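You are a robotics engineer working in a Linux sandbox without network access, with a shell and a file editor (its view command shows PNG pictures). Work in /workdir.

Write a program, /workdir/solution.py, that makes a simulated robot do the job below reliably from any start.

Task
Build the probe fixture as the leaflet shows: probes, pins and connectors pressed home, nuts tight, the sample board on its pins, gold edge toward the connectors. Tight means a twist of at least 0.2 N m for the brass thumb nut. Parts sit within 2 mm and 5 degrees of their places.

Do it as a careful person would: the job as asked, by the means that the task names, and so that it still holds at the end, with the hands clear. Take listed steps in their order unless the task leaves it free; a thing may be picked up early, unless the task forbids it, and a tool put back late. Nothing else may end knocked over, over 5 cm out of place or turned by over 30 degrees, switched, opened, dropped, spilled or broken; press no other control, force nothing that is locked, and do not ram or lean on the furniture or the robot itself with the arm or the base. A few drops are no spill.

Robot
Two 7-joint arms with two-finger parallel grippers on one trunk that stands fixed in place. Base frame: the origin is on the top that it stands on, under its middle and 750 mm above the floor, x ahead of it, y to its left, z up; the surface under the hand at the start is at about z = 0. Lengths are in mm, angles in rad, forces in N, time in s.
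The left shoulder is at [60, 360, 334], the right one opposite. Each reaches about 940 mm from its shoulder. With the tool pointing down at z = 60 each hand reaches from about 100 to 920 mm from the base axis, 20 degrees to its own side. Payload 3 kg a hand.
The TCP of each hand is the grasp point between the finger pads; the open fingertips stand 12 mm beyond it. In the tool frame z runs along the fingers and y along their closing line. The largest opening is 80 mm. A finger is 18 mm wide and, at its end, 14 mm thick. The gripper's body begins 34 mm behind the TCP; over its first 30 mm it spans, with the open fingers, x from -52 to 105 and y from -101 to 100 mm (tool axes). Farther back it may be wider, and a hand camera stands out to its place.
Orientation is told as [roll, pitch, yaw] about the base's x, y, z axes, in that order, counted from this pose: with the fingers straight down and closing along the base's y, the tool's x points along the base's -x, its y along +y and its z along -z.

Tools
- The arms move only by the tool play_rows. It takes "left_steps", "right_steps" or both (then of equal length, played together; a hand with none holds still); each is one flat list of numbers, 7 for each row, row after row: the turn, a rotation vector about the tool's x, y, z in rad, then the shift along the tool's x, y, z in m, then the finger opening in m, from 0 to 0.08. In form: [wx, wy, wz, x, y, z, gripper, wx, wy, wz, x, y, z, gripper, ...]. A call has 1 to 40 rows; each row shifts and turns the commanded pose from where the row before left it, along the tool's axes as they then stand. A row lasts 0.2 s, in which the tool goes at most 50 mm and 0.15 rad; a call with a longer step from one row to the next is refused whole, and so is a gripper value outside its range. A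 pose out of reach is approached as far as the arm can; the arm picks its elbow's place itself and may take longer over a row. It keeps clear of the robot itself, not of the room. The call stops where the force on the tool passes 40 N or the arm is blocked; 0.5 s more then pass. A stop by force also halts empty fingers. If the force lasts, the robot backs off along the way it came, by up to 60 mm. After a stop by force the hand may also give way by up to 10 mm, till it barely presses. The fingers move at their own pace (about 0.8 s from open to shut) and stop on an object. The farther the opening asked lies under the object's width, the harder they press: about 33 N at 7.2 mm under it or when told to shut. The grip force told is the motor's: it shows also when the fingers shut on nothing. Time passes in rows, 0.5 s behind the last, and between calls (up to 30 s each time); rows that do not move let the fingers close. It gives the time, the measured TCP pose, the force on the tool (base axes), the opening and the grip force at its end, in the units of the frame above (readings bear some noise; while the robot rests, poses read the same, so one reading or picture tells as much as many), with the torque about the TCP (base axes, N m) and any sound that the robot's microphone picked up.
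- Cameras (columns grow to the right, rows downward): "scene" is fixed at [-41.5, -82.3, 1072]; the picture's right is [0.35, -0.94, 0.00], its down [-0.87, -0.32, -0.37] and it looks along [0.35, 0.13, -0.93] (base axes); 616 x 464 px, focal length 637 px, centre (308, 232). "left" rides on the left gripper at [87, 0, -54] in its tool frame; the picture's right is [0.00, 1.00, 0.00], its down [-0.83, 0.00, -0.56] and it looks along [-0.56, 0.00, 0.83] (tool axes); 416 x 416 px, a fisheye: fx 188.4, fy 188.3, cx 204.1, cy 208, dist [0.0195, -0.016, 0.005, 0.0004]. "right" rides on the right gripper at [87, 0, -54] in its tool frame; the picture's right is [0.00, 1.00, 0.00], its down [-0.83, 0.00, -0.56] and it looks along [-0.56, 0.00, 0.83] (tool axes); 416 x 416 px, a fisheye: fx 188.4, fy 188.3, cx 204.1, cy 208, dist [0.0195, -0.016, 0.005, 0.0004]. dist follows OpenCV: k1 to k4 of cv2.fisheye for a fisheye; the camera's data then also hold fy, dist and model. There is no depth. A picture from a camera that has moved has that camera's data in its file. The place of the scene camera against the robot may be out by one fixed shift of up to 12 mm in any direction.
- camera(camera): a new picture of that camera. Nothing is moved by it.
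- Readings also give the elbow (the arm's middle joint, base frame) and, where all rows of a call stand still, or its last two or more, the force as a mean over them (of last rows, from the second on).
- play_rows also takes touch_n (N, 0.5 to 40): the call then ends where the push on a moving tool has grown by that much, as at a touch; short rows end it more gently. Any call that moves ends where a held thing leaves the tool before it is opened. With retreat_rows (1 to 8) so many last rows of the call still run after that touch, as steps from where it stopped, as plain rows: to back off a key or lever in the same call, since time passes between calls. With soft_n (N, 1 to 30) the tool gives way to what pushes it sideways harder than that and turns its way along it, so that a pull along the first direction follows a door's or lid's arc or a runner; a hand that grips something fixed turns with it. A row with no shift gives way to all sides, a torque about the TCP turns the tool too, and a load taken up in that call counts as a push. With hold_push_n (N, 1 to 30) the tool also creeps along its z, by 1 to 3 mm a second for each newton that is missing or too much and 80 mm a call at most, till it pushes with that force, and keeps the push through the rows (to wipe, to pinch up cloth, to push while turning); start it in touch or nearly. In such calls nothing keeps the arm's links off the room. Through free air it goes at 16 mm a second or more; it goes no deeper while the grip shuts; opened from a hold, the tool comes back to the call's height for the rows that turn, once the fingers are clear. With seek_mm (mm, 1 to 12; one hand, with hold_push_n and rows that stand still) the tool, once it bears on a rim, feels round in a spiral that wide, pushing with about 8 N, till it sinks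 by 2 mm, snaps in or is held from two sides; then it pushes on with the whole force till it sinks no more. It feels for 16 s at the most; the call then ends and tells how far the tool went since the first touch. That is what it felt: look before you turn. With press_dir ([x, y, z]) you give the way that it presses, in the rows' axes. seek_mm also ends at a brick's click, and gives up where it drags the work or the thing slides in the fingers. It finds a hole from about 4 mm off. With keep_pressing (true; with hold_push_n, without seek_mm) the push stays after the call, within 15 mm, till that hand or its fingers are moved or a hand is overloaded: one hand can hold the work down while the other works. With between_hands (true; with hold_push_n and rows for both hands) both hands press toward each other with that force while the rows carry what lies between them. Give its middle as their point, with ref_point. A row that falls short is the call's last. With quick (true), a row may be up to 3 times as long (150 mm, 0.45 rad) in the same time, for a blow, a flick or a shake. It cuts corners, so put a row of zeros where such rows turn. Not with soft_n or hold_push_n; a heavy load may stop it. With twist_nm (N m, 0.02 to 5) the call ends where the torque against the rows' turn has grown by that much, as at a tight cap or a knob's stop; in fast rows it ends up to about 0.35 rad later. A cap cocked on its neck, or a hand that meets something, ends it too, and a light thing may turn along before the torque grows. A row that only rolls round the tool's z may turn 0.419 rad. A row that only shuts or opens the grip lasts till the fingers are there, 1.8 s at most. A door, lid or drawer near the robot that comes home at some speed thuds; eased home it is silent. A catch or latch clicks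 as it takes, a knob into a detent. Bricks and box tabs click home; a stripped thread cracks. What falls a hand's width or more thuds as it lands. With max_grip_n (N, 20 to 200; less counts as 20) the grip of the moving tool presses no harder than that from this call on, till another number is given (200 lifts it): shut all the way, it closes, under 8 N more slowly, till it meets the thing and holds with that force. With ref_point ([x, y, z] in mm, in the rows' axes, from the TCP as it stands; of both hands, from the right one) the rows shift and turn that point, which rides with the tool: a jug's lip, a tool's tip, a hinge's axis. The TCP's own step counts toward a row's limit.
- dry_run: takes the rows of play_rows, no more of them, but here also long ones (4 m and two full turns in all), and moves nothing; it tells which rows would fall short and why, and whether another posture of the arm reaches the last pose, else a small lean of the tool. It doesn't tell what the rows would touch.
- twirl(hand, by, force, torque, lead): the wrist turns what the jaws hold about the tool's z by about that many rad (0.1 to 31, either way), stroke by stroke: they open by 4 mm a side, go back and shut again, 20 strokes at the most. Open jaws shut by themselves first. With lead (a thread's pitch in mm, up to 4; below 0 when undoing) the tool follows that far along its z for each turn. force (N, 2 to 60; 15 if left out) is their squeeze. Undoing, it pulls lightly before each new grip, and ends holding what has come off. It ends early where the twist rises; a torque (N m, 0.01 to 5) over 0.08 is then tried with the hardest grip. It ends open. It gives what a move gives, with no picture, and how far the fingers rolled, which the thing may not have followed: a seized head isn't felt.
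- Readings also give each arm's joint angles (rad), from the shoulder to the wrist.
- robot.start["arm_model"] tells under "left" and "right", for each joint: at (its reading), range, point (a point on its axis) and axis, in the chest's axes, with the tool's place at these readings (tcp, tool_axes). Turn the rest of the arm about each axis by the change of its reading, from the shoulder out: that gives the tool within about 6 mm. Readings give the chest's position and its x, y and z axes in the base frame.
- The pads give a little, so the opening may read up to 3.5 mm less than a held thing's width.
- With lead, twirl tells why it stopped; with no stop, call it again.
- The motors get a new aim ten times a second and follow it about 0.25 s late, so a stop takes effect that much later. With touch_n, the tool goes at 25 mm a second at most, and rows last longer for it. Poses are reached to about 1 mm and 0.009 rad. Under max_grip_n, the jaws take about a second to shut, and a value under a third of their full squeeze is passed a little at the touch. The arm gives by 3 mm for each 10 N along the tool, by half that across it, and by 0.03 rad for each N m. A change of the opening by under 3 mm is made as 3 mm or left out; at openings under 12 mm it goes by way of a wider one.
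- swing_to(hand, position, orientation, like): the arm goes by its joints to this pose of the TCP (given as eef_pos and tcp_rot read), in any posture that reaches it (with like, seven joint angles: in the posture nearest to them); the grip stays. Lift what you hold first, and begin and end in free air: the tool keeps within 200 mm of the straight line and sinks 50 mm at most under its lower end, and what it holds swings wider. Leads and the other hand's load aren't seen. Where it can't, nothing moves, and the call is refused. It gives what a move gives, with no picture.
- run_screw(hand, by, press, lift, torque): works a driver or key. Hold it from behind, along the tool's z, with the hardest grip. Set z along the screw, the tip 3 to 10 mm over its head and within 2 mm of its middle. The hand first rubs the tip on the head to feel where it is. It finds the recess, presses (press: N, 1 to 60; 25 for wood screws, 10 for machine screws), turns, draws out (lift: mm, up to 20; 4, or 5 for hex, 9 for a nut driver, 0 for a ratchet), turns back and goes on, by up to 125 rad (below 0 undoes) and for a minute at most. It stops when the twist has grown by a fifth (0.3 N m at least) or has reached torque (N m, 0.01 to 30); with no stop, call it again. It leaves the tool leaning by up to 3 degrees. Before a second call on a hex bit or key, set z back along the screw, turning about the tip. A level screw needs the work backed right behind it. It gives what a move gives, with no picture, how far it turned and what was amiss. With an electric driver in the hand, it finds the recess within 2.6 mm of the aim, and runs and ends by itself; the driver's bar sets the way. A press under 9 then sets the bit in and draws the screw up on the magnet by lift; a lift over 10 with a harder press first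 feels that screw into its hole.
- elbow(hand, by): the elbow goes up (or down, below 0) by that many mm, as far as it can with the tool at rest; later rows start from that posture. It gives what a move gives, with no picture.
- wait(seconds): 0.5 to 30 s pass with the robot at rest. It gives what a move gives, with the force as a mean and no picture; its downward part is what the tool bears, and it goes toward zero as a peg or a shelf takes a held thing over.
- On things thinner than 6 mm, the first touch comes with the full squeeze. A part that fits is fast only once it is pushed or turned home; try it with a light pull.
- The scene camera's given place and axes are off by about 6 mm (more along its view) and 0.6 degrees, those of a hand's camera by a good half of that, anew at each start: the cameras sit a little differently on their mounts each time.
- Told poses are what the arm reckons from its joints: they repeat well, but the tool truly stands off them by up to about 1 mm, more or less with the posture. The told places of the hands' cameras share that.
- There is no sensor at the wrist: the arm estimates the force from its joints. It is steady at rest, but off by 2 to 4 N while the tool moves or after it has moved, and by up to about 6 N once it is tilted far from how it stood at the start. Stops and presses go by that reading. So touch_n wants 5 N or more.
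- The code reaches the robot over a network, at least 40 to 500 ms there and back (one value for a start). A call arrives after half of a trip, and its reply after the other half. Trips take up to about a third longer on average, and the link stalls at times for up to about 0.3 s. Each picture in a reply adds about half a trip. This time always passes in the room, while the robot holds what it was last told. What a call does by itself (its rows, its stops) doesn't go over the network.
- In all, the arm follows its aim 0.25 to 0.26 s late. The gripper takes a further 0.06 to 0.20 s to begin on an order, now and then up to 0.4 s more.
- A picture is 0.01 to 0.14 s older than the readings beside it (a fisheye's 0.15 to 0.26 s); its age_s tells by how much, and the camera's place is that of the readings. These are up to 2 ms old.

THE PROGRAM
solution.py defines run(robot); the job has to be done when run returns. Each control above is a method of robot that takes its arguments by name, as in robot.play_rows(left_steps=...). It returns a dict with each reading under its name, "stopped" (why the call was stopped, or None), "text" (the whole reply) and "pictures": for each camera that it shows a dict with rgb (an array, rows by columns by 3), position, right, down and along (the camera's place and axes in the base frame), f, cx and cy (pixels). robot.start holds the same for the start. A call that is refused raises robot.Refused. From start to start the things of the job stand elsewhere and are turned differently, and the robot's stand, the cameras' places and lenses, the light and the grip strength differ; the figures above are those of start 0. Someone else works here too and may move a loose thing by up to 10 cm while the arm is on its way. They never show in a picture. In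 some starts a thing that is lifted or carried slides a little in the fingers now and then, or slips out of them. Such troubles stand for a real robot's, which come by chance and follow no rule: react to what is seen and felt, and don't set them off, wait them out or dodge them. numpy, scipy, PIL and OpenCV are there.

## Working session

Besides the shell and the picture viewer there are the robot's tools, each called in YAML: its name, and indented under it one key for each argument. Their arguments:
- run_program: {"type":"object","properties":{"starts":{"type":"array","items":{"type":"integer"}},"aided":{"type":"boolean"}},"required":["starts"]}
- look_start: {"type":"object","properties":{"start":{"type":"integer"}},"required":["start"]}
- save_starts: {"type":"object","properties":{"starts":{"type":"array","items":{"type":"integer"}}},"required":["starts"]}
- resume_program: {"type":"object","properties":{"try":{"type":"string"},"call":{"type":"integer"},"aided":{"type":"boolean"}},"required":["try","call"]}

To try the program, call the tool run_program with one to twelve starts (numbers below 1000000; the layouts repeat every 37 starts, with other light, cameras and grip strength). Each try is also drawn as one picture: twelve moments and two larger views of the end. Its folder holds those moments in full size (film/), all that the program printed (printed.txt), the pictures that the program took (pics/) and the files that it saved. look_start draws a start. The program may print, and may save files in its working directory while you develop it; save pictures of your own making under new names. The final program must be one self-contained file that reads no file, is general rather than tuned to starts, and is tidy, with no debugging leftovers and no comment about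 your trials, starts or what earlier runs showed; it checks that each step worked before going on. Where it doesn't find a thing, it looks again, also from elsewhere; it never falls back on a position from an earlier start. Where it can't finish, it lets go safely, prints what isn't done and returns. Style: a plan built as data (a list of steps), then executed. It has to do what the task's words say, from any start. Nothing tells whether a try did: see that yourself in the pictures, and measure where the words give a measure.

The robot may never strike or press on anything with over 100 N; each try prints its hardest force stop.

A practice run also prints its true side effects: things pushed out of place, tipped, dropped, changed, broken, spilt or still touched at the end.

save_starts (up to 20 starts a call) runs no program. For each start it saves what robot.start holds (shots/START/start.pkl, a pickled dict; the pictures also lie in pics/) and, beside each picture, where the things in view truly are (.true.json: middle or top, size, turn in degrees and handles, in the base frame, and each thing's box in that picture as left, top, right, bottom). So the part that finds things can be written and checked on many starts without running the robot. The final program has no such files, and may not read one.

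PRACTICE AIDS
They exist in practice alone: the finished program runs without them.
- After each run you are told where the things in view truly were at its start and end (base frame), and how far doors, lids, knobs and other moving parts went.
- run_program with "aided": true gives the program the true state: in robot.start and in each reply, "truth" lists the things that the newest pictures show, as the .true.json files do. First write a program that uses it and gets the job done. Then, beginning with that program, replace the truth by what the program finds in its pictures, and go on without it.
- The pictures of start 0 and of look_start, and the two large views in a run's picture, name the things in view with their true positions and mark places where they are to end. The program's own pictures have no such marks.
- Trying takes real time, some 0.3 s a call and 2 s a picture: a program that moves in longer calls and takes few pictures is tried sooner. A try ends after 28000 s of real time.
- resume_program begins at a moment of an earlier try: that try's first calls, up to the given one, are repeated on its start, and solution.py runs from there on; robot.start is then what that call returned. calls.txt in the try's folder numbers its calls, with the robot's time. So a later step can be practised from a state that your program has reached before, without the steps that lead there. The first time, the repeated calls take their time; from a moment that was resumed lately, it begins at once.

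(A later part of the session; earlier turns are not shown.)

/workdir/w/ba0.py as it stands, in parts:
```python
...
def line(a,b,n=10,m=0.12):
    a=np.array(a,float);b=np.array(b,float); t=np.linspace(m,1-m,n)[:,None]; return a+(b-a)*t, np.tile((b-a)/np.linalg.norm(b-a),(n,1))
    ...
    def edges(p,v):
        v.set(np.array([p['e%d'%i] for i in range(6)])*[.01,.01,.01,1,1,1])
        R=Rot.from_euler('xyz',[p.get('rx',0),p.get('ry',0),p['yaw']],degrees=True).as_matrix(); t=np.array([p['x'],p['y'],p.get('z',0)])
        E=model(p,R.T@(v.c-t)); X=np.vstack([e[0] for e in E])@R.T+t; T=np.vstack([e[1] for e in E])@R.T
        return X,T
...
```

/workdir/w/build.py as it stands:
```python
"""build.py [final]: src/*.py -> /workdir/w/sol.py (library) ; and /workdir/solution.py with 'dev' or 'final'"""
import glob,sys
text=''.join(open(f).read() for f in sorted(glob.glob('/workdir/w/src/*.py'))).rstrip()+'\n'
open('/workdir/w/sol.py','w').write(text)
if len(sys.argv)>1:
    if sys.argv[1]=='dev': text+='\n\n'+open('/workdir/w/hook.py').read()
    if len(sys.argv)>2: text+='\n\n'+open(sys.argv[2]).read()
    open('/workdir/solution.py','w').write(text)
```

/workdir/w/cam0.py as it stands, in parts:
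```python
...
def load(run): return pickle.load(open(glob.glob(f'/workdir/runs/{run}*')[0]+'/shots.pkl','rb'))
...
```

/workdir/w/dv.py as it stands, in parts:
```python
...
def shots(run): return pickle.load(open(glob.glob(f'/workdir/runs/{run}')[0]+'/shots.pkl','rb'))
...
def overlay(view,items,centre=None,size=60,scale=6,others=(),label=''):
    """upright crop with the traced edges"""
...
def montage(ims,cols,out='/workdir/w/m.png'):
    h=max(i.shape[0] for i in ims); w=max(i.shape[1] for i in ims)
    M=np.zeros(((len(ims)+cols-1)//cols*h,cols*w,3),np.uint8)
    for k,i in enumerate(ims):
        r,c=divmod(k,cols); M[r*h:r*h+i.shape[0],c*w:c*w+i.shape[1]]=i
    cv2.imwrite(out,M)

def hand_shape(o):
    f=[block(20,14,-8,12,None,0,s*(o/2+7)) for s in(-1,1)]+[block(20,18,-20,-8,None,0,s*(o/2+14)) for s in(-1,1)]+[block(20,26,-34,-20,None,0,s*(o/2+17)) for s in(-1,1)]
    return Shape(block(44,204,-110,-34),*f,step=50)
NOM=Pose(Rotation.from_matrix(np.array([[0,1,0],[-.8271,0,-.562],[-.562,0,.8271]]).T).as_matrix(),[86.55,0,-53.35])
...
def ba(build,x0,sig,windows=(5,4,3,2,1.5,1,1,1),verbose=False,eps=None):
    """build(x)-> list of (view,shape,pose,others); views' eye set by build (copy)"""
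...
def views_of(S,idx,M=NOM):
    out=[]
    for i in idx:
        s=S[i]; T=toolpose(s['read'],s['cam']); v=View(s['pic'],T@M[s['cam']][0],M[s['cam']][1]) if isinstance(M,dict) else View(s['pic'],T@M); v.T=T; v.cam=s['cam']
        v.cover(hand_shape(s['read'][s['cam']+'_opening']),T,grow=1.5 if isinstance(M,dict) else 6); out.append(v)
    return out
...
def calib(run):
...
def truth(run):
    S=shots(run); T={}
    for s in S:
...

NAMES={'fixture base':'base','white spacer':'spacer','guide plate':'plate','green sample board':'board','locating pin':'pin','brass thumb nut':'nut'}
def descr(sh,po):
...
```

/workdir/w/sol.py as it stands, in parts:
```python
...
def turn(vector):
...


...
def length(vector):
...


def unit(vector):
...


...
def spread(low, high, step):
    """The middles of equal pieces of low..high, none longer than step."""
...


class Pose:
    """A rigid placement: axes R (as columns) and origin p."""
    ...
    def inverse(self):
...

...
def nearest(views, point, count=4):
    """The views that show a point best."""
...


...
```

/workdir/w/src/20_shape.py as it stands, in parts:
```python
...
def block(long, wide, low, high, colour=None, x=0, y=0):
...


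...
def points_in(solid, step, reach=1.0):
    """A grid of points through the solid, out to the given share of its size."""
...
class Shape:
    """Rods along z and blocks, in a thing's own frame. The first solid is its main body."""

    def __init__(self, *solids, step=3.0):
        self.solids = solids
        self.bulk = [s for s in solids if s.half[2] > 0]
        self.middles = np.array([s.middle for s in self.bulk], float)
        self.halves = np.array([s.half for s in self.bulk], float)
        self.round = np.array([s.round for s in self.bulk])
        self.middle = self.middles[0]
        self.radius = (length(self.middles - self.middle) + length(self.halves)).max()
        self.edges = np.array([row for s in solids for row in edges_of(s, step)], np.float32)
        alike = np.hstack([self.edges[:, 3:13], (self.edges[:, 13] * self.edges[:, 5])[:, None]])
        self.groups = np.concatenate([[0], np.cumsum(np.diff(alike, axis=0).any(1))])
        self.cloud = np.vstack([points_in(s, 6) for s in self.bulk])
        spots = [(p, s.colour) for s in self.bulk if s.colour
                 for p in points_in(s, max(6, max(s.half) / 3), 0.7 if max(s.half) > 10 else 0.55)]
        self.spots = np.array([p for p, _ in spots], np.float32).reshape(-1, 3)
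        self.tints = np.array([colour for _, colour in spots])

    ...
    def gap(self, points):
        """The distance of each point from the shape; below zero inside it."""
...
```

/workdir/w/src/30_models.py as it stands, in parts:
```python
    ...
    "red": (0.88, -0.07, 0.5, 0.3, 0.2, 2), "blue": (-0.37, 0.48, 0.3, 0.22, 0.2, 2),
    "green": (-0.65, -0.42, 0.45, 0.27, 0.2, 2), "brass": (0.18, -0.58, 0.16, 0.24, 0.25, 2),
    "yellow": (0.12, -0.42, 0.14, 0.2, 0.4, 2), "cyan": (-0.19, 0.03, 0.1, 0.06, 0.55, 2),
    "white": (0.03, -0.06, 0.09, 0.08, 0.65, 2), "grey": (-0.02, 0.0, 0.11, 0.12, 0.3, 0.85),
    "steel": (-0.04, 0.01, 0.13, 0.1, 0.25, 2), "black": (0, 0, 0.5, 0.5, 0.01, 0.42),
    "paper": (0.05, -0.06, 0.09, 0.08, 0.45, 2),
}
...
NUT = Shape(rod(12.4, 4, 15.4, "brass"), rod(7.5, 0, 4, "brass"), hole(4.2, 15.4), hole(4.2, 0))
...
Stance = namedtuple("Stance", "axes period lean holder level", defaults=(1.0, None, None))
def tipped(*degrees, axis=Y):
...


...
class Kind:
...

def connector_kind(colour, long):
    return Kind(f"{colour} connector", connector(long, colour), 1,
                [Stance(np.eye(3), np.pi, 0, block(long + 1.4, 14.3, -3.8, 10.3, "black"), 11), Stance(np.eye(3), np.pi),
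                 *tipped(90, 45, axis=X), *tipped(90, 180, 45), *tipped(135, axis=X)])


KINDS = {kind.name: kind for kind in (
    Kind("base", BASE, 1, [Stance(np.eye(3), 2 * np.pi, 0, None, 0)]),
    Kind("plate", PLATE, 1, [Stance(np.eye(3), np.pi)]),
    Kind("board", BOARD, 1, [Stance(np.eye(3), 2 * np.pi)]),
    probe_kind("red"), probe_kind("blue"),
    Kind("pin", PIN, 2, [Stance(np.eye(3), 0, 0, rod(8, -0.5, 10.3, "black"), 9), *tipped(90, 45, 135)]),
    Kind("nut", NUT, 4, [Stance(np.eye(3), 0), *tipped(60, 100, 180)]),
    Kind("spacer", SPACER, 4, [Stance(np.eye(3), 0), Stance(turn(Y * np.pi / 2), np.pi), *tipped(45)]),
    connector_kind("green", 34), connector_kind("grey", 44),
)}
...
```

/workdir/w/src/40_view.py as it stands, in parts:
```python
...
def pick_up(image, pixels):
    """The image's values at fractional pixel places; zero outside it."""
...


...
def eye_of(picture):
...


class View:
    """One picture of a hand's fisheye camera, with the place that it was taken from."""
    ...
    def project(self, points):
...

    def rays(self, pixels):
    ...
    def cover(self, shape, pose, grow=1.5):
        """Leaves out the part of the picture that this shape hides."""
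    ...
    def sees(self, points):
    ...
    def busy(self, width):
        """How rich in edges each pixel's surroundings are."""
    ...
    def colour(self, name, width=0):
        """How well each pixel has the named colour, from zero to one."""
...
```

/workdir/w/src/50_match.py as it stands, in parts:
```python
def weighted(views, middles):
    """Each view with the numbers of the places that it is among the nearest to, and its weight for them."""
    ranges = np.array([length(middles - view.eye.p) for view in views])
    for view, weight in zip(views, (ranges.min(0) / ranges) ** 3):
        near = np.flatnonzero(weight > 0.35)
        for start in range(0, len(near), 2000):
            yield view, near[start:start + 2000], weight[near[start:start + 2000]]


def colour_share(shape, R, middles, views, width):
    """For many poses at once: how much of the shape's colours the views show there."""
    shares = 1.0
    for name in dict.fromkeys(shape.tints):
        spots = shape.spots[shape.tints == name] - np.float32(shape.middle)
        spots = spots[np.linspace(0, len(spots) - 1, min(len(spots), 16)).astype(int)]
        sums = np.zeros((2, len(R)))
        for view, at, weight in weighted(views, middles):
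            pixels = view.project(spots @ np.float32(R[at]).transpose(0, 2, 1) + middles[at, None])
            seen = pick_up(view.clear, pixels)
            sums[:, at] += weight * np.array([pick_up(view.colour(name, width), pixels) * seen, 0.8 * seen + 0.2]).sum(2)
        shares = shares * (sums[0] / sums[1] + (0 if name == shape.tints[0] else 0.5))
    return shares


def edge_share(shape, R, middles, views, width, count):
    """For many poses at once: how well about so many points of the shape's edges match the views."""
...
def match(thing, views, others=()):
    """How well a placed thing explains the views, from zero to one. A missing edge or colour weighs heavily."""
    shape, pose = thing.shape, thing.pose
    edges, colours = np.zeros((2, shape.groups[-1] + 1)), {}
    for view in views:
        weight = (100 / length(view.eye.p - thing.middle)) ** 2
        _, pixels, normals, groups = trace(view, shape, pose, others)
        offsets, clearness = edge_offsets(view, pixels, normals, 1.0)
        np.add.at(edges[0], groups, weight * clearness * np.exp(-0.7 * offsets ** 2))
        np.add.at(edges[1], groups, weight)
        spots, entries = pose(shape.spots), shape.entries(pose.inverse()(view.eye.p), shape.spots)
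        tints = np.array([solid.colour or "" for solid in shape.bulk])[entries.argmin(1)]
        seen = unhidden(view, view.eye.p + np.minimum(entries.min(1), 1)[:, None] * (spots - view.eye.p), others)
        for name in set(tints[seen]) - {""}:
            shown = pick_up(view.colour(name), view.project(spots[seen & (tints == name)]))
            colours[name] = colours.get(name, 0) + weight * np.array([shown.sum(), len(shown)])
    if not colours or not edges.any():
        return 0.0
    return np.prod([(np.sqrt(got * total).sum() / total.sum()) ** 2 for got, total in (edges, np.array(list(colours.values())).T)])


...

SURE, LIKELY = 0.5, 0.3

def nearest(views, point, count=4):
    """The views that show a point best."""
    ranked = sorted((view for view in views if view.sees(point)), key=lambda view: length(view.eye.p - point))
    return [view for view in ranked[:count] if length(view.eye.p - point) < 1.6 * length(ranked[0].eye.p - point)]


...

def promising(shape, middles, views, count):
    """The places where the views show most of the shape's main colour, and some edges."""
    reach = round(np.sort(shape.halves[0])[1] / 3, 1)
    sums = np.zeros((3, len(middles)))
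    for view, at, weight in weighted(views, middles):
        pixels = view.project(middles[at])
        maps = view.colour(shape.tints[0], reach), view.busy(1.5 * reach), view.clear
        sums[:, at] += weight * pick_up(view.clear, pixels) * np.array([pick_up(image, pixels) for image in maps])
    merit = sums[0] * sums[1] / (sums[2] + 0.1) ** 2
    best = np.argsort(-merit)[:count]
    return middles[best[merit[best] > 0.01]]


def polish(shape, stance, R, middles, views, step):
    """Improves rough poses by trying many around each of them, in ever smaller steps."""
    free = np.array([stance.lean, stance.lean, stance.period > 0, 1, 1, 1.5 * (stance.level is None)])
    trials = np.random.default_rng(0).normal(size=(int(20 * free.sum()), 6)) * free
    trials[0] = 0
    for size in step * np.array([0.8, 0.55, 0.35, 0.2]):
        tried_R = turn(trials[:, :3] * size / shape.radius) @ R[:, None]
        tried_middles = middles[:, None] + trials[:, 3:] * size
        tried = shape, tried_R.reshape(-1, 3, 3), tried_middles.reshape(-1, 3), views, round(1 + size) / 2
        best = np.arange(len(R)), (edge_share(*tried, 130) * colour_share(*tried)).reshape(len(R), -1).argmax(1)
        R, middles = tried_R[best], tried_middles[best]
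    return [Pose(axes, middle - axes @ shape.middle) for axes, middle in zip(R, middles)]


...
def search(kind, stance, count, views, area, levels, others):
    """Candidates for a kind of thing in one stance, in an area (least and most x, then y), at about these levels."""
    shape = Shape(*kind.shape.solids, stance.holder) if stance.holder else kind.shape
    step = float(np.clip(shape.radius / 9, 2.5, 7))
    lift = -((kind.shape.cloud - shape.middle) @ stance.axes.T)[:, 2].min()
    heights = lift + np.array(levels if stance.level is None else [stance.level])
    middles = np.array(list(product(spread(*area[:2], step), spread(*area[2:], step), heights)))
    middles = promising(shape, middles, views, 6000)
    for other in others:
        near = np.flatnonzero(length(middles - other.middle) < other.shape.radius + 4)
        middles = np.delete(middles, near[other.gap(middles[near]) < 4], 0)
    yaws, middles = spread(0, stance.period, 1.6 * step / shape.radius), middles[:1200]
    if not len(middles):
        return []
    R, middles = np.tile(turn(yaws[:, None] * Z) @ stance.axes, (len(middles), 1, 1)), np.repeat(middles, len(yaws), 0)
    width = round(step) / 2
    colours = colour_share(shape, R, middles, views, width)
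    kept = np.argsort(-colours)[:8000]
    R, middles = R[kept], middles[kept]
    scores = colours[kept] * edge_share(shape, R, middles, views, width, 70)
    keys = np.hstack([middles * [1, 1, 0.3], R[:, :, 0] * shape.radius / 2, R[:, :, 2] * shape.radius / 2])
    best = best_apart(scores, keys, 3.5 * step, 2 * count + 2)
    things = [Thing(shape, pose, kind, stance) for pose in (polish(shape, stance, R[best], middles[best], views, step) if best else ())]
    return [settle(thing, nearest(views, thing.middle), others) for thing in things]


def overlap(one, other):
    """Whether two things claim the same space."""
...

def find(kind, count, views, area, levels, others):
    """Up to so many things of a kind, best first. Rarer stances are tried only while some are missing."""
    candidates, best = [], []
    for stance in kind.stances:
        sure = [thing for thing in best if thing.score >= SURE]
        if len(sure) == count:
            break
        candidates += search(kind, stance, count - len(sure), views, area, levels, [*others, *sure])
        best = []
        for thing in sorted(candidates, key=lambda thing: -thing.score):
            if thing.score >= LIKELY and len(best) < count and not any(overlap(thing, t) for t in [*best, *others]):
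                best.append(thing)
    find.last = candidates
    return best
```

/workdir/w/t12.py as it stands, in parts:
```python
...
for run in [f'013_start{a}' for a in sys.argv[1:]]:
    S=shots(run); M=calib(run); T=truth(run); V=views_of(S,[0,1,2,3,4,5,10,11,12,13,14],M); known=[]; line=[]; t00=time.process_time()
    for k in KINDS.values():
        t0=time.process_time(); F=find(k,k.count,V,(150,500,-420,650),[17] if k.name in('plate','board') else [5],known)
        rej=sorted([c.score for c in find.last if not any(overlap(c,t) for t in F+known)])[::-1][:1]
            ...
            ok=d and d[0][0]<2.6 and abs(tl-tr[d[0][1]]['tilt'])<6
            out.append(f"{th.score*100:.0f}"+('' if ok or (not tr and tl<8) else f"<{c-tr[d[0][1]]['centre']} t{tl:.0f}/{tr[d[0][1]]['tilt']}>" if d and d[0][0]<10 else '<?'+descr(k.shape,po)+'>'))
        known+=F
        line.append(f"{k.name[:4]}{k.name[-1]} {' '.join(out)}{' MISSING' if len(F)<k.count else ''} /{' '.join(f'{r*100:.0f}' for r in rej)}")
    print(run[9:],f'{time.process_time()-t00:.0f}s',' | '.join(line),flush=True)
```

View /workdir/w/m.png

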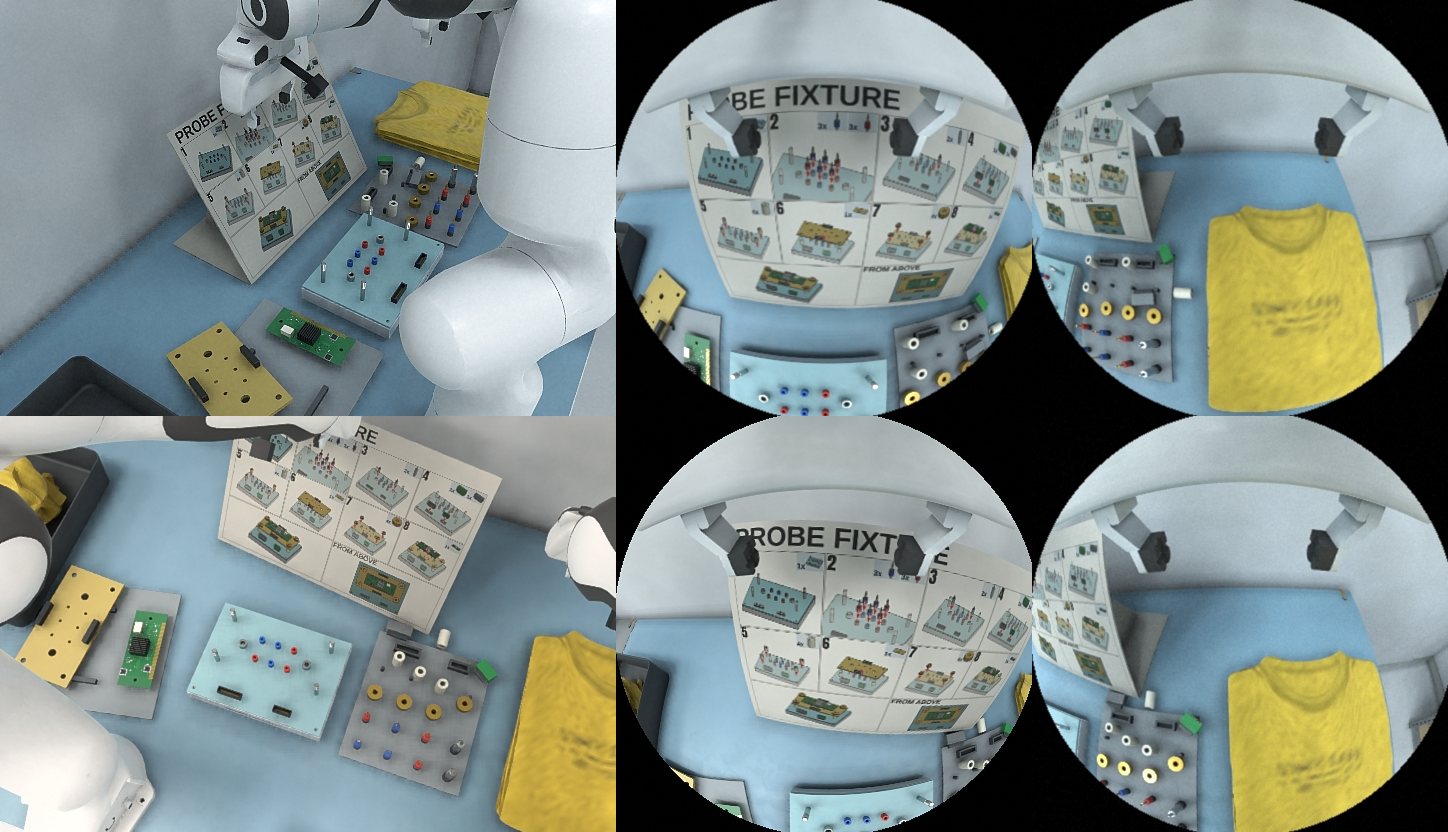

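```bash
cd /workdir/w && cat > t17.py <<'E'
from dv import *
np.set_printoptions(precision=2,suppress=True,linewidth=200)
def ray(P,u,v):
    d=np.array(P['right'])*(u-P['cx'])/P['f']+np.array(P['down'])*(v-P['cy'])/P['f']+np.array(P['along']); return np.array(P['position']),unit(d)
def tri(*R):
    A=sum(np.eye(3)-np.outer(d,d) for _,d in R); return np.linalg.solve(A,sum((np.eye(3)-np.outer(d,d))@c for c,d in R))
P=pickle.load(open('/workdir/shots/9/start.pkl','rb'))['pictures']; v=View(P['left'],eye_of(P['left']))
for s,l in(((249,283),(116,297)),((167,131),(65,98)),((365,176),(352,290))):
    print(tri(ray(P['scene'],*s),(v.eye.p,v.rays(np.array([415.-l[0],415.-l[1]])))))
def leaf(W,H): return Shape(block(W,H,-2,0,'paper',0,H/2),step=4)
def lp(x,y,z,yaw,lean): return Pose(turn(Z*(yaw-np.pi/2))@turn(X*(np.pi/2-lean)),[x,y,z])
run='013_start9'; S=shots(run); M=calib(run); V=views_of(S,[1,2,3,4,5,6,7,11,12,13,14],M)
for h in('left','right'):
    u=View(P[h],eye_of(P[h])@NOM.inverse()@M[h][0]); u.cover(hand_shape(80),eye_of(P[h])@NOM.inverse()); V.append(u)
x,rms,sd=ba(lambda x:[(v,leaf(380,270),lp(*x[:5]),()) if 0 else (v,mk(x),lp(*x[:5]),()) for v in V for mk in [lambda x:scaled(x[5],x[6])]],X0:=eval(sys.argv[1]),[8,8,1,.05,.05,10,10],windows=(10,8,6,4,3,2,1.5,1),verbose=False) if len(sys.argv)>1 and not globals().update(scaled=lambda W,H:(lambda s:(setattr(s,'edges',s.edges*np.float32([W/380,H/270]+[1]*12)),s)[1])(copy.copy(L0)),L0=leaf(380,270)) else (None,0,0)
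if x is not None:
    print(x,rms,sd); montage([overlay(v,[(scaled(x[5],x[6]),lp(*x[:5]))],scale=1) for v in (V[2],V[4],V[-2],V[-1])],4)
E
python3 t17.py
```

```text
[500.9  250.17  11.2 ]
[652.02 248.   270.88]
[ 491.46 -171.86    0.07]
```

```bash
cd /workdir/w && python3 t17.py "[494,39,0,-0.01,0.52,420,305]" | tail -1
```

```text
[483.96  42.     5.24  -0.03   0.52 419.9  304.93] 0.36853297366012516 [ 0.16  0.17  0.22  0.    0.    0.33 10.  ]
```

View /workdir/w/m.png

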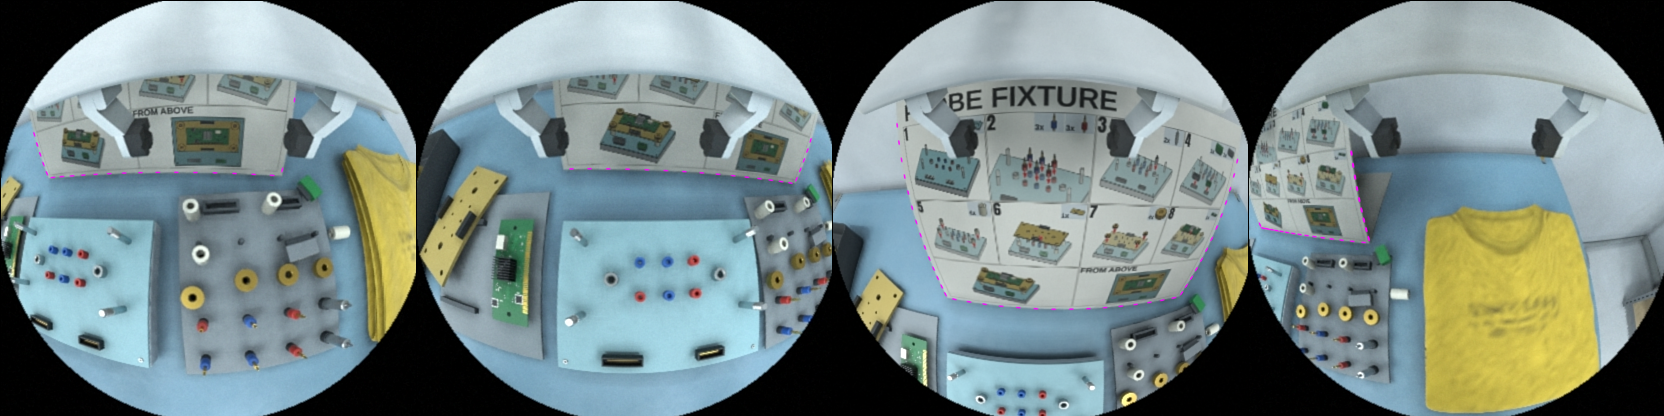

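```bash
cd /workdir/w
python3 - <<'E'
f='/workdir/w/src/30_models.py'; s=open(f).read()
s=s.replace('''PIN = ''','''LEAFLET = Shape(block(420, 305, -2, 0, "paper", y=152.5), step=3, middle=(0, 30, -1))
PIN = ''')
s=s.replace('''    Kind("plate",''','''    Kind("leaflet", LEAFLET, 1, [Stance(turn(-Z * np.pi / 2) @ turn(X * np.pi / 3), 1.2, 0, None, 4)]),
    Kind("plate",''')
s=s.replace('"paper": (0.05, -0.06, 0.09, 0.08, 0.45, 2),','"paper": (0.03, -0.04, 0.11, 0.09, 0.4, 2), "cloth": (0.15, -0.85, 0.15, 0.25, 0.3, 2),')
s=s.replace('"black": (0, 0, 0.5, 0.5, 0.01, 0.42)','"black": (0, 0, 0.4, 0.4, 0.01, 0.47)').replace('0.11, 0.12, 0.3, 0.85','0.11, 0.12, 0.3, 0.95')
s=s.replace('*tipped(60, 100, 180)','*tipped(90, 50, 130, 180)')
open(f,'w').write(s)
f='/workdir/w/src/20_shape.py'; s=open(f).read()
s=s.replace('def __init__(self, *solids, step=3.0):','def __init__(self, *solids, step=3.0, middle=None):').replace('self.middle = self.middles[0]','self.middle = np.array(middle or solids[0].middle, float)')
s=s.replace('''        self.cloud = np.vstack([points_in(s, 6) for s in self.bulk])
''','''        cloud = np.vstack([points_in(s, 5) for s in self.bulk])
        self.cloud = cloud[self.gap(cloud) > -0.5]
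''')
open(f,'w').write(s)
f='/workdir/w/src/50_match.py'; s=open(f).read()
a=s.index('def promising'); b=s.index('def polish')
s=s[:a]+'''def seen_from_all(views, points, image_of):
    """The mean, over the nearest views, of what a map made from each view shows at the points."""
    sums = np.zeros((2, len(points)))
    for view, at, weight in weighted(views, points):
        pixels = view.project(points[at])
        sums[:, at] += weight * pick_up(view.clear, pixels) * np.array([pick_up(image_of(view), pixels), 1 + 0 * at])
    return sums[0] / (sums[1] + 0.05)


def promising(shape, middles, views, others, count):
    """The free places where the views show most of the shape's main colour, and some edges."""
    reach = min(12, round(np.sort(shape.halves[0])[1] / 3, 1))
    merit = seen_from_all(views, middles, lambda view: view.colour(shape.tints[0], reach))
    merit *= np.tanh(8 * seen_from_all(views, middles, lambda view: view.busy(2.5 * reach)))
    middles = middles[np.argsort(-merit)[:(merit > 0.12).sum()]]
    for other in others:
        near = np.flatnonzero(length(middles - other.middle) < other.shape.radius + 4)
        middles = np.delete(middles, near[other.gap(middles[near]) < 4], 0)
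    return middles[:count]


'''+s[b:]
a=s.index('    middles = promising(shape, middles, views, 6000)'); b=s.index('    keys = np.hstack')
s=s[:a]+'''    yaws = spread(-stance.period / 2, stance.period / 2, 1.8 * step / shape.radius)
    middles = promising(shape, middles, views, others, 10000 if shape.tints[0] in ("grey", "steel") else 1500)
    if not len(middles):
        return []
    R, middles = np.tile(turn(yaws[:, None] * Z) @ stance.axes, (len(middles), 1, 1)), np.repeat(middles, len(yaws), 0)
    width = round(step) / 2
    if len(R) > 5000:
        rough = (colour_share(shape, R, middles, views, width, 8) if shape.radius > 50
                 else edge_share(shape, R, middles, views, width, 24))
        kept = np.argsort(-rough)[:5000]
        R, middles = R[kept], middles[kept]
    scores = colour_share(shape, R, middles, views, width) * edge_share(shape, R, middles, views, width, 100)
'''+s[b:]
s=s.replace('2 * count + 2)','2 * count + (2 if shape.radius > 50 else 8))')
s=s.replace('def colour_share(shape, R, middles, views, width):','def colour_share(shape, R, middles, views, width, count=20):').replace('min(len(spots), 16)','min(len(spots), count)')
s=s.replace('SURE, LIKELY = 0.5, 0.3','SURE, LIKELY = 0.41, 0.28')
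open(f,'w').write(s)
f='/workdir/w/t12.py'; s=open(f).read()
s=s.replace("V=views_of(S,[0,1,2,3,4,5,10,11,12,13,14],M)","V=views_of(S,[0,1,2,3,4,5,8,9,10,11,12,13,14],M)")
s=s.replace("(150,500,-420,650)","(420,600,-300,300) if k.name=='leaflet' else (150,500,-520,650)").replace("(not tr and tl<8)","((not tr or k.name=='nut') and tl<8)")
s=s.replace("""line.append(f"{k.name[:4]}{k.name[-1]} ""","""line.append(f"{k.name[:4]}{k.name[-1]}({time.process_time()-t0:.0f}s) """)
open(f,'w').write(s)
E
python3 build.py; export OMP_NUM_THREADS=1 OPENBLAS_NUM_THREADS=1; python3 t12.py 2 3 9 > o1.txt 2>&1 & python3 t12.py 17 20 24 26 > o2.txt 2>&1; wait; cat o1.txt o2.txt
```

```text
2 86s basee(7s) 54 / | leaft(2s) 52<?(589.2,218.7,136.8) tilt 60 yaw -96> /22 | plate(2s) 60 / | board(2s) 60 / | red e(0s) 56 53 52 / | bluee(0s) 57 56 51 / | pinn(2s) 53 50 /17 | nutt(2s) 74 74 73 73 /39 | spacr(9s) 70<[ 5.7 -0.3 -1.1] t20/0> 48 46 32<[-0.1  1.9  1.3] t11/0> /26 | greer(2s) 59 /16 | greyr(57s) 43<?(434.7,-41.3,13.5) tilt 133 yaw 90> /33
3 77s basee(5s) 57 / | leaft(2s) 62<?(588.0,204.1,136.7) tilt 60 yaw -89> /31 | plate(2s) 51 / | board(2s) 46 / | red e(0s) 55 53 53 / | bluee(0s) 58 56 53 / | pinn(1s) 52 52 /11 | nutt(2s) 72 71 71 69 /21 | spacr(7s) 53 47<[-0.5 -1.5  2.4] t90/90> 37 32<[-0.4  0.4  1.8] t9/0> /14 | greer(2s) 61 /21 | greyr(55s) 38<?(431.1,-93.8,17.9) tilt 130 yaw 81> /30
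9 41s basee(4s) 53 / | leaft(1s) 56<?(560.4,39.1,136.9) tilt 60 yaw -92> /30 | plate(1s) 68 / | board(2s) 58 / | red e(0s) 54 51 51 / | bluee(0s) 58 55 49 / | pinn(1s) 55 51 /14 | nutt(9s) 74 72 33<?(479.3,616.3,21.7) tilt 112 yaw 56> 28<?(380.1,490.3,17.2) tilt 69 yaw -94> /26 | spacr(3s) 64 58<?(493.6,-120.4,15.9) tilt 86 yaw 37> 53 49 /45 | greer(5s) 51<?(450.3,-202.8,14.5) tilt 90 yaw 32> /24 | greyr(14s) 51 /42
17 82s basee(7s) 50 / | leaft(2s) 54<?(591.2,82.9,136.9) tilt 60 yaw -94> /30 | plate(2s) 55 / | board(3s) 52 / | red e(1s) 53 52 52 / | bluee(0s) 57 56 50 / | pinn(2s) 56 54 /14 | nutt(2s) 70 69 68 66 /16 | spacr(8s) 56 56 53 MISSING /16 | greer(3s) 64 /20 | greyr(52s) 40<?(428.7,-41.8,21.0) tilt 126 yaw 96> /28
20 42s basee(4s) 55 / | leaft(2s) 61<?(574.2,132.0,137.4) tilt 60 yaw -97> /34 | plate(1s) 58 / | board(2s) 54 / | red e(0s) 53 52 49 / | bluee(0s) 55 54 49 / | pinn(1s) 52 51 /25 | nutt(2s) 73 72 71 71 /19 | spacr(3s) 58 49 46<[-1.7  0.6  2.7] t91/90> 45 /44 | greer(7s) 51<?(432.3,-172.0,14.2) tilt 91 yaw 54> /32 | greyr(19s) 45 /34
24 36s basee(6s) 57 / | leaft(2s) 56<?(581.6,8.9,136.6) tilt 60 yaw -93> /31 | plate(2s) 62 / | board(2s) 50 / | red e(0s) 54 53 50 / | bluee(0s) 55 51 47 / | pinn(2s) 57 55 /14 | nutt(12s) 47<?(336.5,-108.5,17.4) tilt 24 yaw -135> MISSING /26 | spacr(5s) 49 48 45 34<[0.5 1.7 0.6] t10/0> /24 | greer(2s) 63 /21 | greyr(3s) 61 /16
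26 64s basee(3s) 64 / | leaft(1s) 37<?(580.2,-150.7,137.0) tilt 60 yaw -95> /28 | plate(1s) 60<[ 0.2 -0.6  2.7] t9/9> / | board(1s) 51 / | red e(0s) 59 55 53 /1 | bluee(0s) 55 54 52 / | pinn(1s) 59 56 /22 | nutt(1s) 73 73 71 71 /21 | spacr(1s) 61 53 53 43<[1.1 2.5 1. ] t11/0> /18 | greer(1s) 61 /18 | greyr(51s) 38<?(434.3,-341.8,13.8) tilt 134 yaw 88> /35
```

```bash
cd /workdir/w && python3 - <<'E'
f='/workdir/w/src/50_match.py'; s=open(f).read()
s=s.replace('''    ranges = np.array([length(middles - view.eye.p) for view in views])
    for view, weight in zip(views, (ranges.min(0) / ranges) ** 3):
        near = np.flatnonzero(weight > 0.35)
''','''    ranges = np.array([length(middles - view.eye.p) for view in views])
    for view, row in zip(views, ranges):
        near = np.flatnonzero(row < 400)
        row[near] *= np.where(view.sees(middles[near]), 1, 3)
    for view, weight in zip(views, (ranges.min(0) / ranges) ** 2):
        near = np.flatnonzero(weight > 0.4)
''')
s=s.replace('< 1.6 * length(ranked[0].eye.p - point)]','< 2.4 * length(ranked[0].eye.p - point)]')
s=s.replace('''    edges, colours = np.zeros((2, shape.groups[-1] + 1)), {}
''','''    edges, colours, most = np.zeros((2, shape.groups[-1] + 1)), {}, 0
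''')
s=s.replace('''        np.add.at(edges[1], groups, weight)
''','''        np.add.at(edges[1], groups, weight)
        most = max(most, len(groups) / len(shape.edges))
''')
s=s.replace('''    return np.prod([(np.sqrt(got * total).sum() / total.sum()) ** 2 for got, total in (edges, np.array(list(colours.values())).T)])
''','''    shares = [(np.sqrt(got * total).sum() / total.sum()) ** 2 for got, total in (edges, np.transpose(list(colours.values())))]
    return np.prod(shares) * min(1, most / 0.15)
''')
open(f,'w').write(s)
f='/workdir/w/src/30_models.py'; s=open(f).read()
s=s.replace('Kind("nut", NUT, 4, [Stance(np.eye(3), 0), *tipped(90, 50, 130, 180)])','Kind("nut", NUT, 4, [Stance(np.eye(3), 0, 0.3), *tipped(90, 40, 135, 180)])')
s=s.replace('[Stance(np.eye(3), 0), Stance(turn(Y * np.pi / 2), np.pi), *tipped(45)]','[Stance(np.eye(3), 0, 0.1), Stance(turn(Y * np.pi / 2), np.pi), *tipped(35)]')
s=s.replace('Stance(np.eye(3), np.pi),\n                 *tipped','Stance(np.eye(3), np.pi, 0.2),\n                 *tipped')
open(f,'w').write(s)
E
python3 build.py; cat > t18.py <<'E'
from dv import *
import time
n,name,c,si=sys.argv[1],sys.argv[2],np.array(eval(sys.argv[3]),float),int(sys.argv[4])
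run=f'013_start{n}'; S=shots(run); M=calib(run); V=views_of(S,[0,1,2,3,4,5,8,9],M); k=KINDS[name]
known=find(KINDS['leaflet'],1,V,(420,600,-300,300),[5],[])
P,E,B=sol.promising,sol.edge_share,sol.best_apart
def rank(m,s=None):
    d=length((m[:,:3]-c)*[1,1,0]); i=np.flatnonzero(d<3.5)
    if s is None: return (i[:1],len(m))
    return ((s>s[i].max()).sum() if len(i) else None,len(m),s[i].max().round(2) if len(i) else None,s.max().round(2))
def p(*a): r=P(*a); print('promising',rank(r)); return r
def e(sh,R,m,v,w,n):
    t=time.time(); r=E(sh,R,m,v,w,n)
    if n!=130: print('edge',n,rank(m,r),round(time.time()-t,1))
    return r
def b(s,k,a,n): r=B(s,k,a,n); print('final',rank(k,s),[np.round(k[i,:2]).tolist() for i in r]); return r
sol.promising,sol.edge_share,sol.best_apart=p,e,b
F=search(k,k.stances[si],1,V,(150,500,-520,250),[5],known)
for t in sorted(F,key=lambda t:-t.score)[:3]: print(round(t.score,2),descr(t.shape,t.pose))
E
export OMP_NUM_THREADS=1 OPENBLAS_NUM_THREADS=1; python3 t18.py 17 spacer 459,-206,8 1; python3 t18.py 3 'grey connector' 392,-115,22 1; python3 t18.py 2 'grey connector' 403,4,14 2; python3 t18.py 24 nut 452,-213,12 1
```

```text
promising (array([0]), 1500)
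edge 24 (np.int64(0), 21000, np.float64(0.51), np.float64(0.51)) 0.7
edge 100 (np.int64(0), 5000, np.float64(0.49), np.float64(0.49)) 0.6
final (np.int64(0), 5000, np.float64(0.41), np.float64(0.41)) [[459.0, -206.0], [454.0, -199.0], [459.0, -206.0], [461.0, -216.0], [381.0, -9.0], [454.0, -209.0], [391.0, -6.0], [459.0, -216.0], [384.0, -1.0], [389.0, -6.0]]
0.56 (459.4,-206.5,10.1) tilt 90 yaw -153
0.56 (459.2,-206.3,10.2) tilt 92 yaw 121
0.56 (459.4,-206.4,10.0) tilt 91 yaw -160
promising (array([686]), 5820)
edge 24 (np.int64(145), 93120, np.float64(0.36), np.float64(0.5)) 2.7
edge 100 (np.int64(78), 5000, np.float64(0.36), np.float64(0.44)) 0.5
final (np.int64(1), 5000, np.float64(0.3), np.float64(0.3)) [[429.0, -95.0], [392.0, -117.0], [392.0, -117.0], [425.0, -77.0], [429.0, -91.0], [422.0, -80.0], [385.0, -128.0], [418.0, -99.0], [436.0, -84.0], [422.0, -106.0]]
0.54 (392.1,-115.3,22.2) tilt 1 yaw 84
0.53 (392.1,-115.3,22.3) tilt 1 yaw -95
0.2 (384.8,-120.2,23.6) tilt 1 yaw -70
promising (array([767]), 5216)
edge 24 (np.int64(45), 166912, np.float64(0.43), np.float64(0.53)) 5.3
edge 100 (np.int64(353), 5000, np.float64(0.33), np.float64(0.48)) 0.6
final (np.int64(93), 5000, np.float64(0.31), np.float64(0.48)) [[414.0, -44.0], [436.0, -36.0], [407.0, -131.0], [403.0, -51.0], [414.0, -40.0], [403.0, 4.0], [436.0, -47.0], [407.0, -120.0], [422.0, -55.0], [433.0, 0.0]]
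0.3 (434.6,-41.0,6.4) tilt 108 yaw 93
0.3 (434.1,-41.1,7.2) tilt 109 yaw 91
0.25 (428.9,-0.1,6.2) tilt 77 yaw 65
promising (array([], dtype=int64), 1500)
edge 24 (None, 39000, None, np.float64(0.48)) 1.4
edge 100 (None, 5000, None, np.float64(0.37)) 0.4
final (None, 5000, None, np.float64(0.28)) [[334.0, -114.0], [336.0, -114.0], [336.0, -256.0], [334.0, -114.0], [336.0, -114.0], [336.0, -114.0], [336.0, -256.0], [331.0, -164.0], [334.0, -256.0], [474.0, -519.0]]
0.33 (336.0,-109.5,18.1) tilt 49 yaw -124
0.33 (336.7,-110.2,17.7) tilt 57 yaw 175
0.32 (335.4,-263.4,16.0) tilt 74 yaw 135
```

```bash
cd /workdir/w && python3 - <<'E'
f='/workdir/w/src/50_match.py'; s=open(f).read()
a=s.index('def promising'); b=s.index('def polish')
s=s[:a]+'''def promising(shape, middles, views, others):
    """The free places where the views show the shape's main colour and some edges; lone patches first."""
    reach, tint = min(12, round(np.sort(shape.halves[0])[1] / 3, 1)), shape.tints[0]
    merit = seen_from_all(views, middles, lambda view: view.colour(tint, reach))
    merit *= np.tanh(8 * seen_from_all(views, middles, lambda view: view.busy(2.5 * reach)))
    middles, merit = middles[merit > 0.12], merit[merit > 0.12]
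    if shape.radius < 50 and len(middles):
        merit *= 1.1 - seen_from_all(views, middles, lambda view: view.colour(tint, 12))
    middles = middles[np.argsort(-merit)]
    for other in others:
        near = np.flatnonzero(length(middles - other.middle) < other.shape.radius + 4)
        middles = np.delete(middles, near[other.gap(middles[near]) < 4], 0)
    return middles[:8000 if tint in ("grey", "steel") else 1200]


'''+s[b:]
s=s.replace('promising(shape, middles, views, others, 10000 if shape.tints[0] in ("grey", "steel") else 1500)','promising(shape, middles, views, others)')
s=s.replace('''def find(kind, count, views, area, levels, others):
    """Up to so many things of a kind, best first. Rarer stances are tried only while some are missing."""
    candidates, best = [], []
    for stance in kind.stances:''','''def find(kind, count, views, area, levels, others, stances=None):
    """Up to so many things of a kind, best first. Rarer stances are tried only while some are missing."""
    candidates, best = [], []
    for stance in stances or kind.stances:''')
open(f,'w').write(s)
f='/workdir/w/src/30_models.py'; s=open(f).read()
s=s.replace('''def connector_kind(colour, long):''','''def holder_kind(long):
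    shape = Shape(block(long + 1.4, 14.3, 0, 14, "black"), block(long - 6.5, 7, 13.9, 14.1))
    return Kind(f"holder {long}", shape, 1, [Stance(np.eye(3), np.pi, 0, None, 7)])


def connector_kind(colour, long):''')
s=s.replace('''    connector_kind("green", 34), connector_kind("grey", 44),''','''    connector_kind("green", 34), connector_kind("grey", 44), holder_kind(44), holder_kind(34),''')
s=s.replace('"brass": (0.18, -0.58, 0.16, 0.24, 0.25, 2)','"brass": (0.18, -0.6, 0.17, 0.3, 0.2, 2)')
open(f,'w').write(s)
E
python3 build.py; cat > t12.py <<'E'
from dv import *
import time
np.set_printoptions(precision=1,suppress=True,linewidth=200)
for run in [f'013_start{a}' for a in sys.argv[1:]]:
    S=shots(run); M=calib(run); T=truth(run); V=views_of(S,[0,1,2,3,4,5,8,9,10,11,12,13,14],M); known=[]; line=[]; t00=time.process_time(); R={}
    for rnd in (0,1):
      for k in KINDS.values():
        n=k.count-sum(t.kind is k for t in known)
        if n==0 or (rnd and 'holder' in k.name): continue
        F=find(k,n,V,(420,600,-300,300) if k.name=='leaflet' else (150,500,-520,650),[17] if k.name in('plate','board') else [5],known,None if rnd else k.stances[:1])
        F=[t for t in F if rnd or t.score>=SURE]; known+=F
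        R[k]=sorted([c.score for c in find.last if not any(overlap(c,t) for t in known)])[::-1][:1]
    for k in KINDS.values():
        F=[t for t in known if t.kind is k]; tr=[t for t in T if NAMES.get(t['name'],t['name'])==k.name]; out=[]
        for th in F:
            po=th.pose; c=po((k.shape.cloud.min(0)+k.shape.cloud.max(0))/2); d=sorted([(length(c-t['centre']),i) for i,t in enumerate(tr)]); tl=np.degrees(np.arccos(np.clip(po.R[2,2],-1,1)))
            ok=d and d[0][0]<3 and abs(tl-tr[d[0][1]]['tilt'])<6
            out.append(f"{th.score*100:.0f}"+('' if ok or k.name=='leaflet' or ((not tr or k.name=='nut') and tl<8) else f"<{c-tr[d[0][1]]['centre']} t{tl:.0f}/{tr[d[0][1]]['tilt']}>" if d and d[0][0]<10 else '<?'+descr(k.shape,po)+'>'))
        line.append(f"{k.name[:3]}{k.name[-2:] if 'hol' in k.name else k.name[3:4]} {' '.join(out)}{' MISSING' if len(F)<k.count and 'hol' not in k.name else ''} /{' '.join(f'{r*100:.0f}' for r in R[k])}")
    print(run[9:],f'{time.process_time()-t00:.0f}s','|'.join(line),flush=True)
E
export OMP_NUM_THREADS=1 OPENBLAS_NUM_THREADS=1; python3 t12.py 1 2 3 6 8 9 > o1.txt 2>&1 & python3 t12.py 12 17 20 24 26 28 > o2.txt 2>&1; wait; cat o1.txt o2.txt
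```

```text
1 34s base 53 /|leaf 69 /33|plat 54 /|boar 59 /|red  54 54 53 /|blue 56 54 49 /|pin 50 47 /16|nut 74 73 72 69 /17|spac 59 54 53 46 /15|gree 54 /20|grey 58 /19|hol44  /37|hol34 48 /27
2 72s base 54 /|leaf 52 /16|plat 60 /|boar 60 /|red  56 53 52 /|blue 57 56 51 /|pin 53 50 /16|nut 77 76 75 73 /16|spac 49 47 45 39 /33|gree 59 /17|grey 57<?(517.8,122.7,4.8) tilt 71 yaw -96> /30|hol44 67 /32|hol34  /29
3 49s base 57 /|leaf 62 /26|plat 51 /|boar 46 /|red  55 53 53 /|blue 58 56 53 /|pin 52 52 /10|nut 75 74 73 71 /24|spac 53 47 41 37 /15|gree 61 /21|grey 54 /22|hol44 47 /23|hol34  /21
6 33s base 63 /|leaf 54 /31|plat 62 /|boar 52 /|red  54 52 52 /|blue 55 52 46 /|pin 52 51 /18|nut 74 74 71 70 /12|spac 56 49 48 65 /24|gree 58 /20|grey 53 /20|hol44  /36|hol34 53 /22
8 24s base 54 /|leaf 41 /27|plat 59 /|boar 56 /|red  56 55 51 /|blue 55 54 51 /|pin 56 54 /16|nut 75 73 71 70 /24|spac 62 61 60 56 /14|gree 55 /19|grey 60 /25|hol44  /37|hol34 58 /26
9 47s base 53 /|leaf 42 /16|plat 68 /|boar 58 /|red  54 51 51 /|blue 58 55 49 /|pin 55 52 /11|nut 76 76 73 68 /16|spac 53 52 49 64 /26|gree 51<?(450.1,-202.6,14.7) tilt 91 yaw 32> /24|grey 51 /28|hol44 61 /44|hol34 63 /25
12 38s base 61 /|leaf 32 /20|plat 64 /|boar 51 /|red  53 50 50 /|blue 51 51 48 /|pin 52 48 /14|nut 73 69 66 66 /17|spac 58 48 45 59 /13|gree 57 /17|grey 58 /19|hol44  /24|hol34  /23
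17 54s base 50 /|leaf 55 /31|plat 55 /|boar 52 /|red  53 52 52 /|blue 57 56 50 /|pin 56 54 /13|nut 72 71 69 67 /16|spac 56 53 56 MISSING /16|gree 64 /19|grey 57 /18|hol44 59 /42|hol34 63 /29
20 62s base 55 /|leaf 58 /33|plat 58 /|boar 54 /|red  53 52 49 /|blue 55 54 49 /|pin 52 51 /20|nut 74 73 73 72 /17|spac 54 47 44 46 /30|gree 51<?(432.5,-172.0,14.1) tilt 90 yaw 55> /32|grey 46 /29|hol44 54 /43|hol34 57 /27
24 38s base 57 /|leaf 51 /28|plat 62 /|boar 50 /|red  54 52 50 /|blue 55 51 46 /|pin 57 55 /14|nut 69 68 64 44<?(455.2,-213.5,13.2) tilt 48 yaw -24> /31|spac 48 45 44 36 /27|gree 42 /22|grey 61 /18|hol44  /39|hol34 57 /24
26 74s base 64 /|leaf 51 /33|plat 60 /|boar 51 /|red  58 55 53 /|blue 55 55 52 /|pin 58 54 /17|nut 76 74 73 72 /27|spac 60 51 51 48 /14|gree 60 /20|grey 34<?(371.0,144.9,18.1) tilt 1 yaw 84> /33|hol44 55 /23|hol34  /26
28 81s base 61 /|leaf 72 /44|plat 66 /|boar 56 /|red  54 53 50 /|blue 53 51 44 /|pin 56 53 /20|nut 74 68 67 67 /16|spac 56 49 43 45<?(491.2,-47.5,15.5) tilt 53 yaw -11> /38|gree 60 /22|grey 34<?(246.6,475.5,16.1) tilt 1 yaw -97> /28|hol44  /29|hol34  /22
```

```bash
cd /workdir/w && python3 - <<'E'
from dv import *
I=[]
for n,name in((17,'spacer'),(26,'grey connector'),(28,'grey connector'),(28,'spacer')):
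    for t in truth(f'013_start{n}'):
        if NAMES.get(t['name'],t['name'])==name: print(n,name,t['centre'],t['yaw'],t['tilt'])
E
wc -l src/*
```

```text
17 spacer [381.0, -10.0, 22.0] -90.0 0
17 spacer [444.0, 10.0, 22.0] 20.0 0
17 spacer [459.0, -206.0, 8.0] 26.0 90
17 spacer [130.0, -160.0, 15.0] -65.0 0
26 grey connector [419.0, -290.0, 21.0] -96.0 0
28 grey connector [364.0, -50.0, 21.0] 11.0 0
28 spacer [409.0, -45.0, 22.0] -117.0 0
28 spacer [445.0, -178.0, 22.0] -152.0 0
28 spacer [347.0, 2.0, 22.0] -131.0 0
28 spacer [381.0, -160.0, 22.0] -90.0 0
   75 src/10_head.py
   96 src/20_shape.py
   98 src/30_models.py
  176 src/40_view.py
  190 src/50_match.py
  635 total
```

```bash
cd /workdir/w && export OMP_NUM_THREADS=1 OPENBLAS_NUM_THREADS=1; sed -i 's/(150,500,-520,250)/(80,520,-520,250)/' t18.py; python3 t18.py 26 'grey connector' 419,-290,25 1 & python3 t18.py 28 'grey connector' 364,-50,25 1 > o2.txt; wait; cat o2.txt; python3 - <<'E'
from dv import *
I=[]
for n,c in((26,[419,-290,25]),(28,[364,-50,25])):
    run=f'013_start{n}'; S=shots(run); M=calib(run); V=views_of(S,[0,1,2,3,4,5,8,9],M)
    I+=([overlay(v,[],c,40,4) for v in nearest(V,np.array(c,float),4)]*2)[:4]
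montage(I,4)
E
```

```text
promising (array([698]), 8000)
edge 24 (np.int64(173), 128000, np.float64(0.4), np.float64(0.52)) 2.5
edge 100 (np.int64(175), 5000, np.float64(0.37), np.float64(0.47)) 0.4
final (np.int64(75), 5000, np.float64(0.24), np.float64(0.31)) [[431.0, -343.0], [344.0, 161.0], [431.0, -339.0], [369.0, 142.0], [344.0, 164.0], [344.0, 182.0], [373.0, 164.0], [420.0, -288.0], [373.0, 179.0], [344.0, 146.0]]
0.52 (418.9,-290.4,21.7) tilt 1 yaw 83
0.32 (371.1,144.0,17.4) tilt 3 yaw 83
0.31 (373.5,170.8,20.0) tilt 2 yaw 84
promising (array([4081]), 6871)
edge 24 (np.int64(59), 109936, np.float64(0.42), np.float64(0.55)) 2.4
edge 100 (np.int64(28), 5000, np.float64(0.39), np.float64(0.43)) 0.4
final (np.int64(131), 5000, np.float64(0.22), np.float64(0.32)) [[369.0, -62.0], [100.0, -423.0], [111.0, -416.0], [118.0, -405.0], [384.0, -58.0], [358.0, -58.0], [125.0, -394.0], [398.0, -55.0], [515.0, -58.0], [89.0, -431.0]]
0.27 (521.0,-57.0,15.0) tilt 2 yaw -0
0.25 (365.5,-62.9,21.4) tilt 2 yaw 10
0.2 (362.4,-58.7,23.9) tilt 2 yaw -10
```

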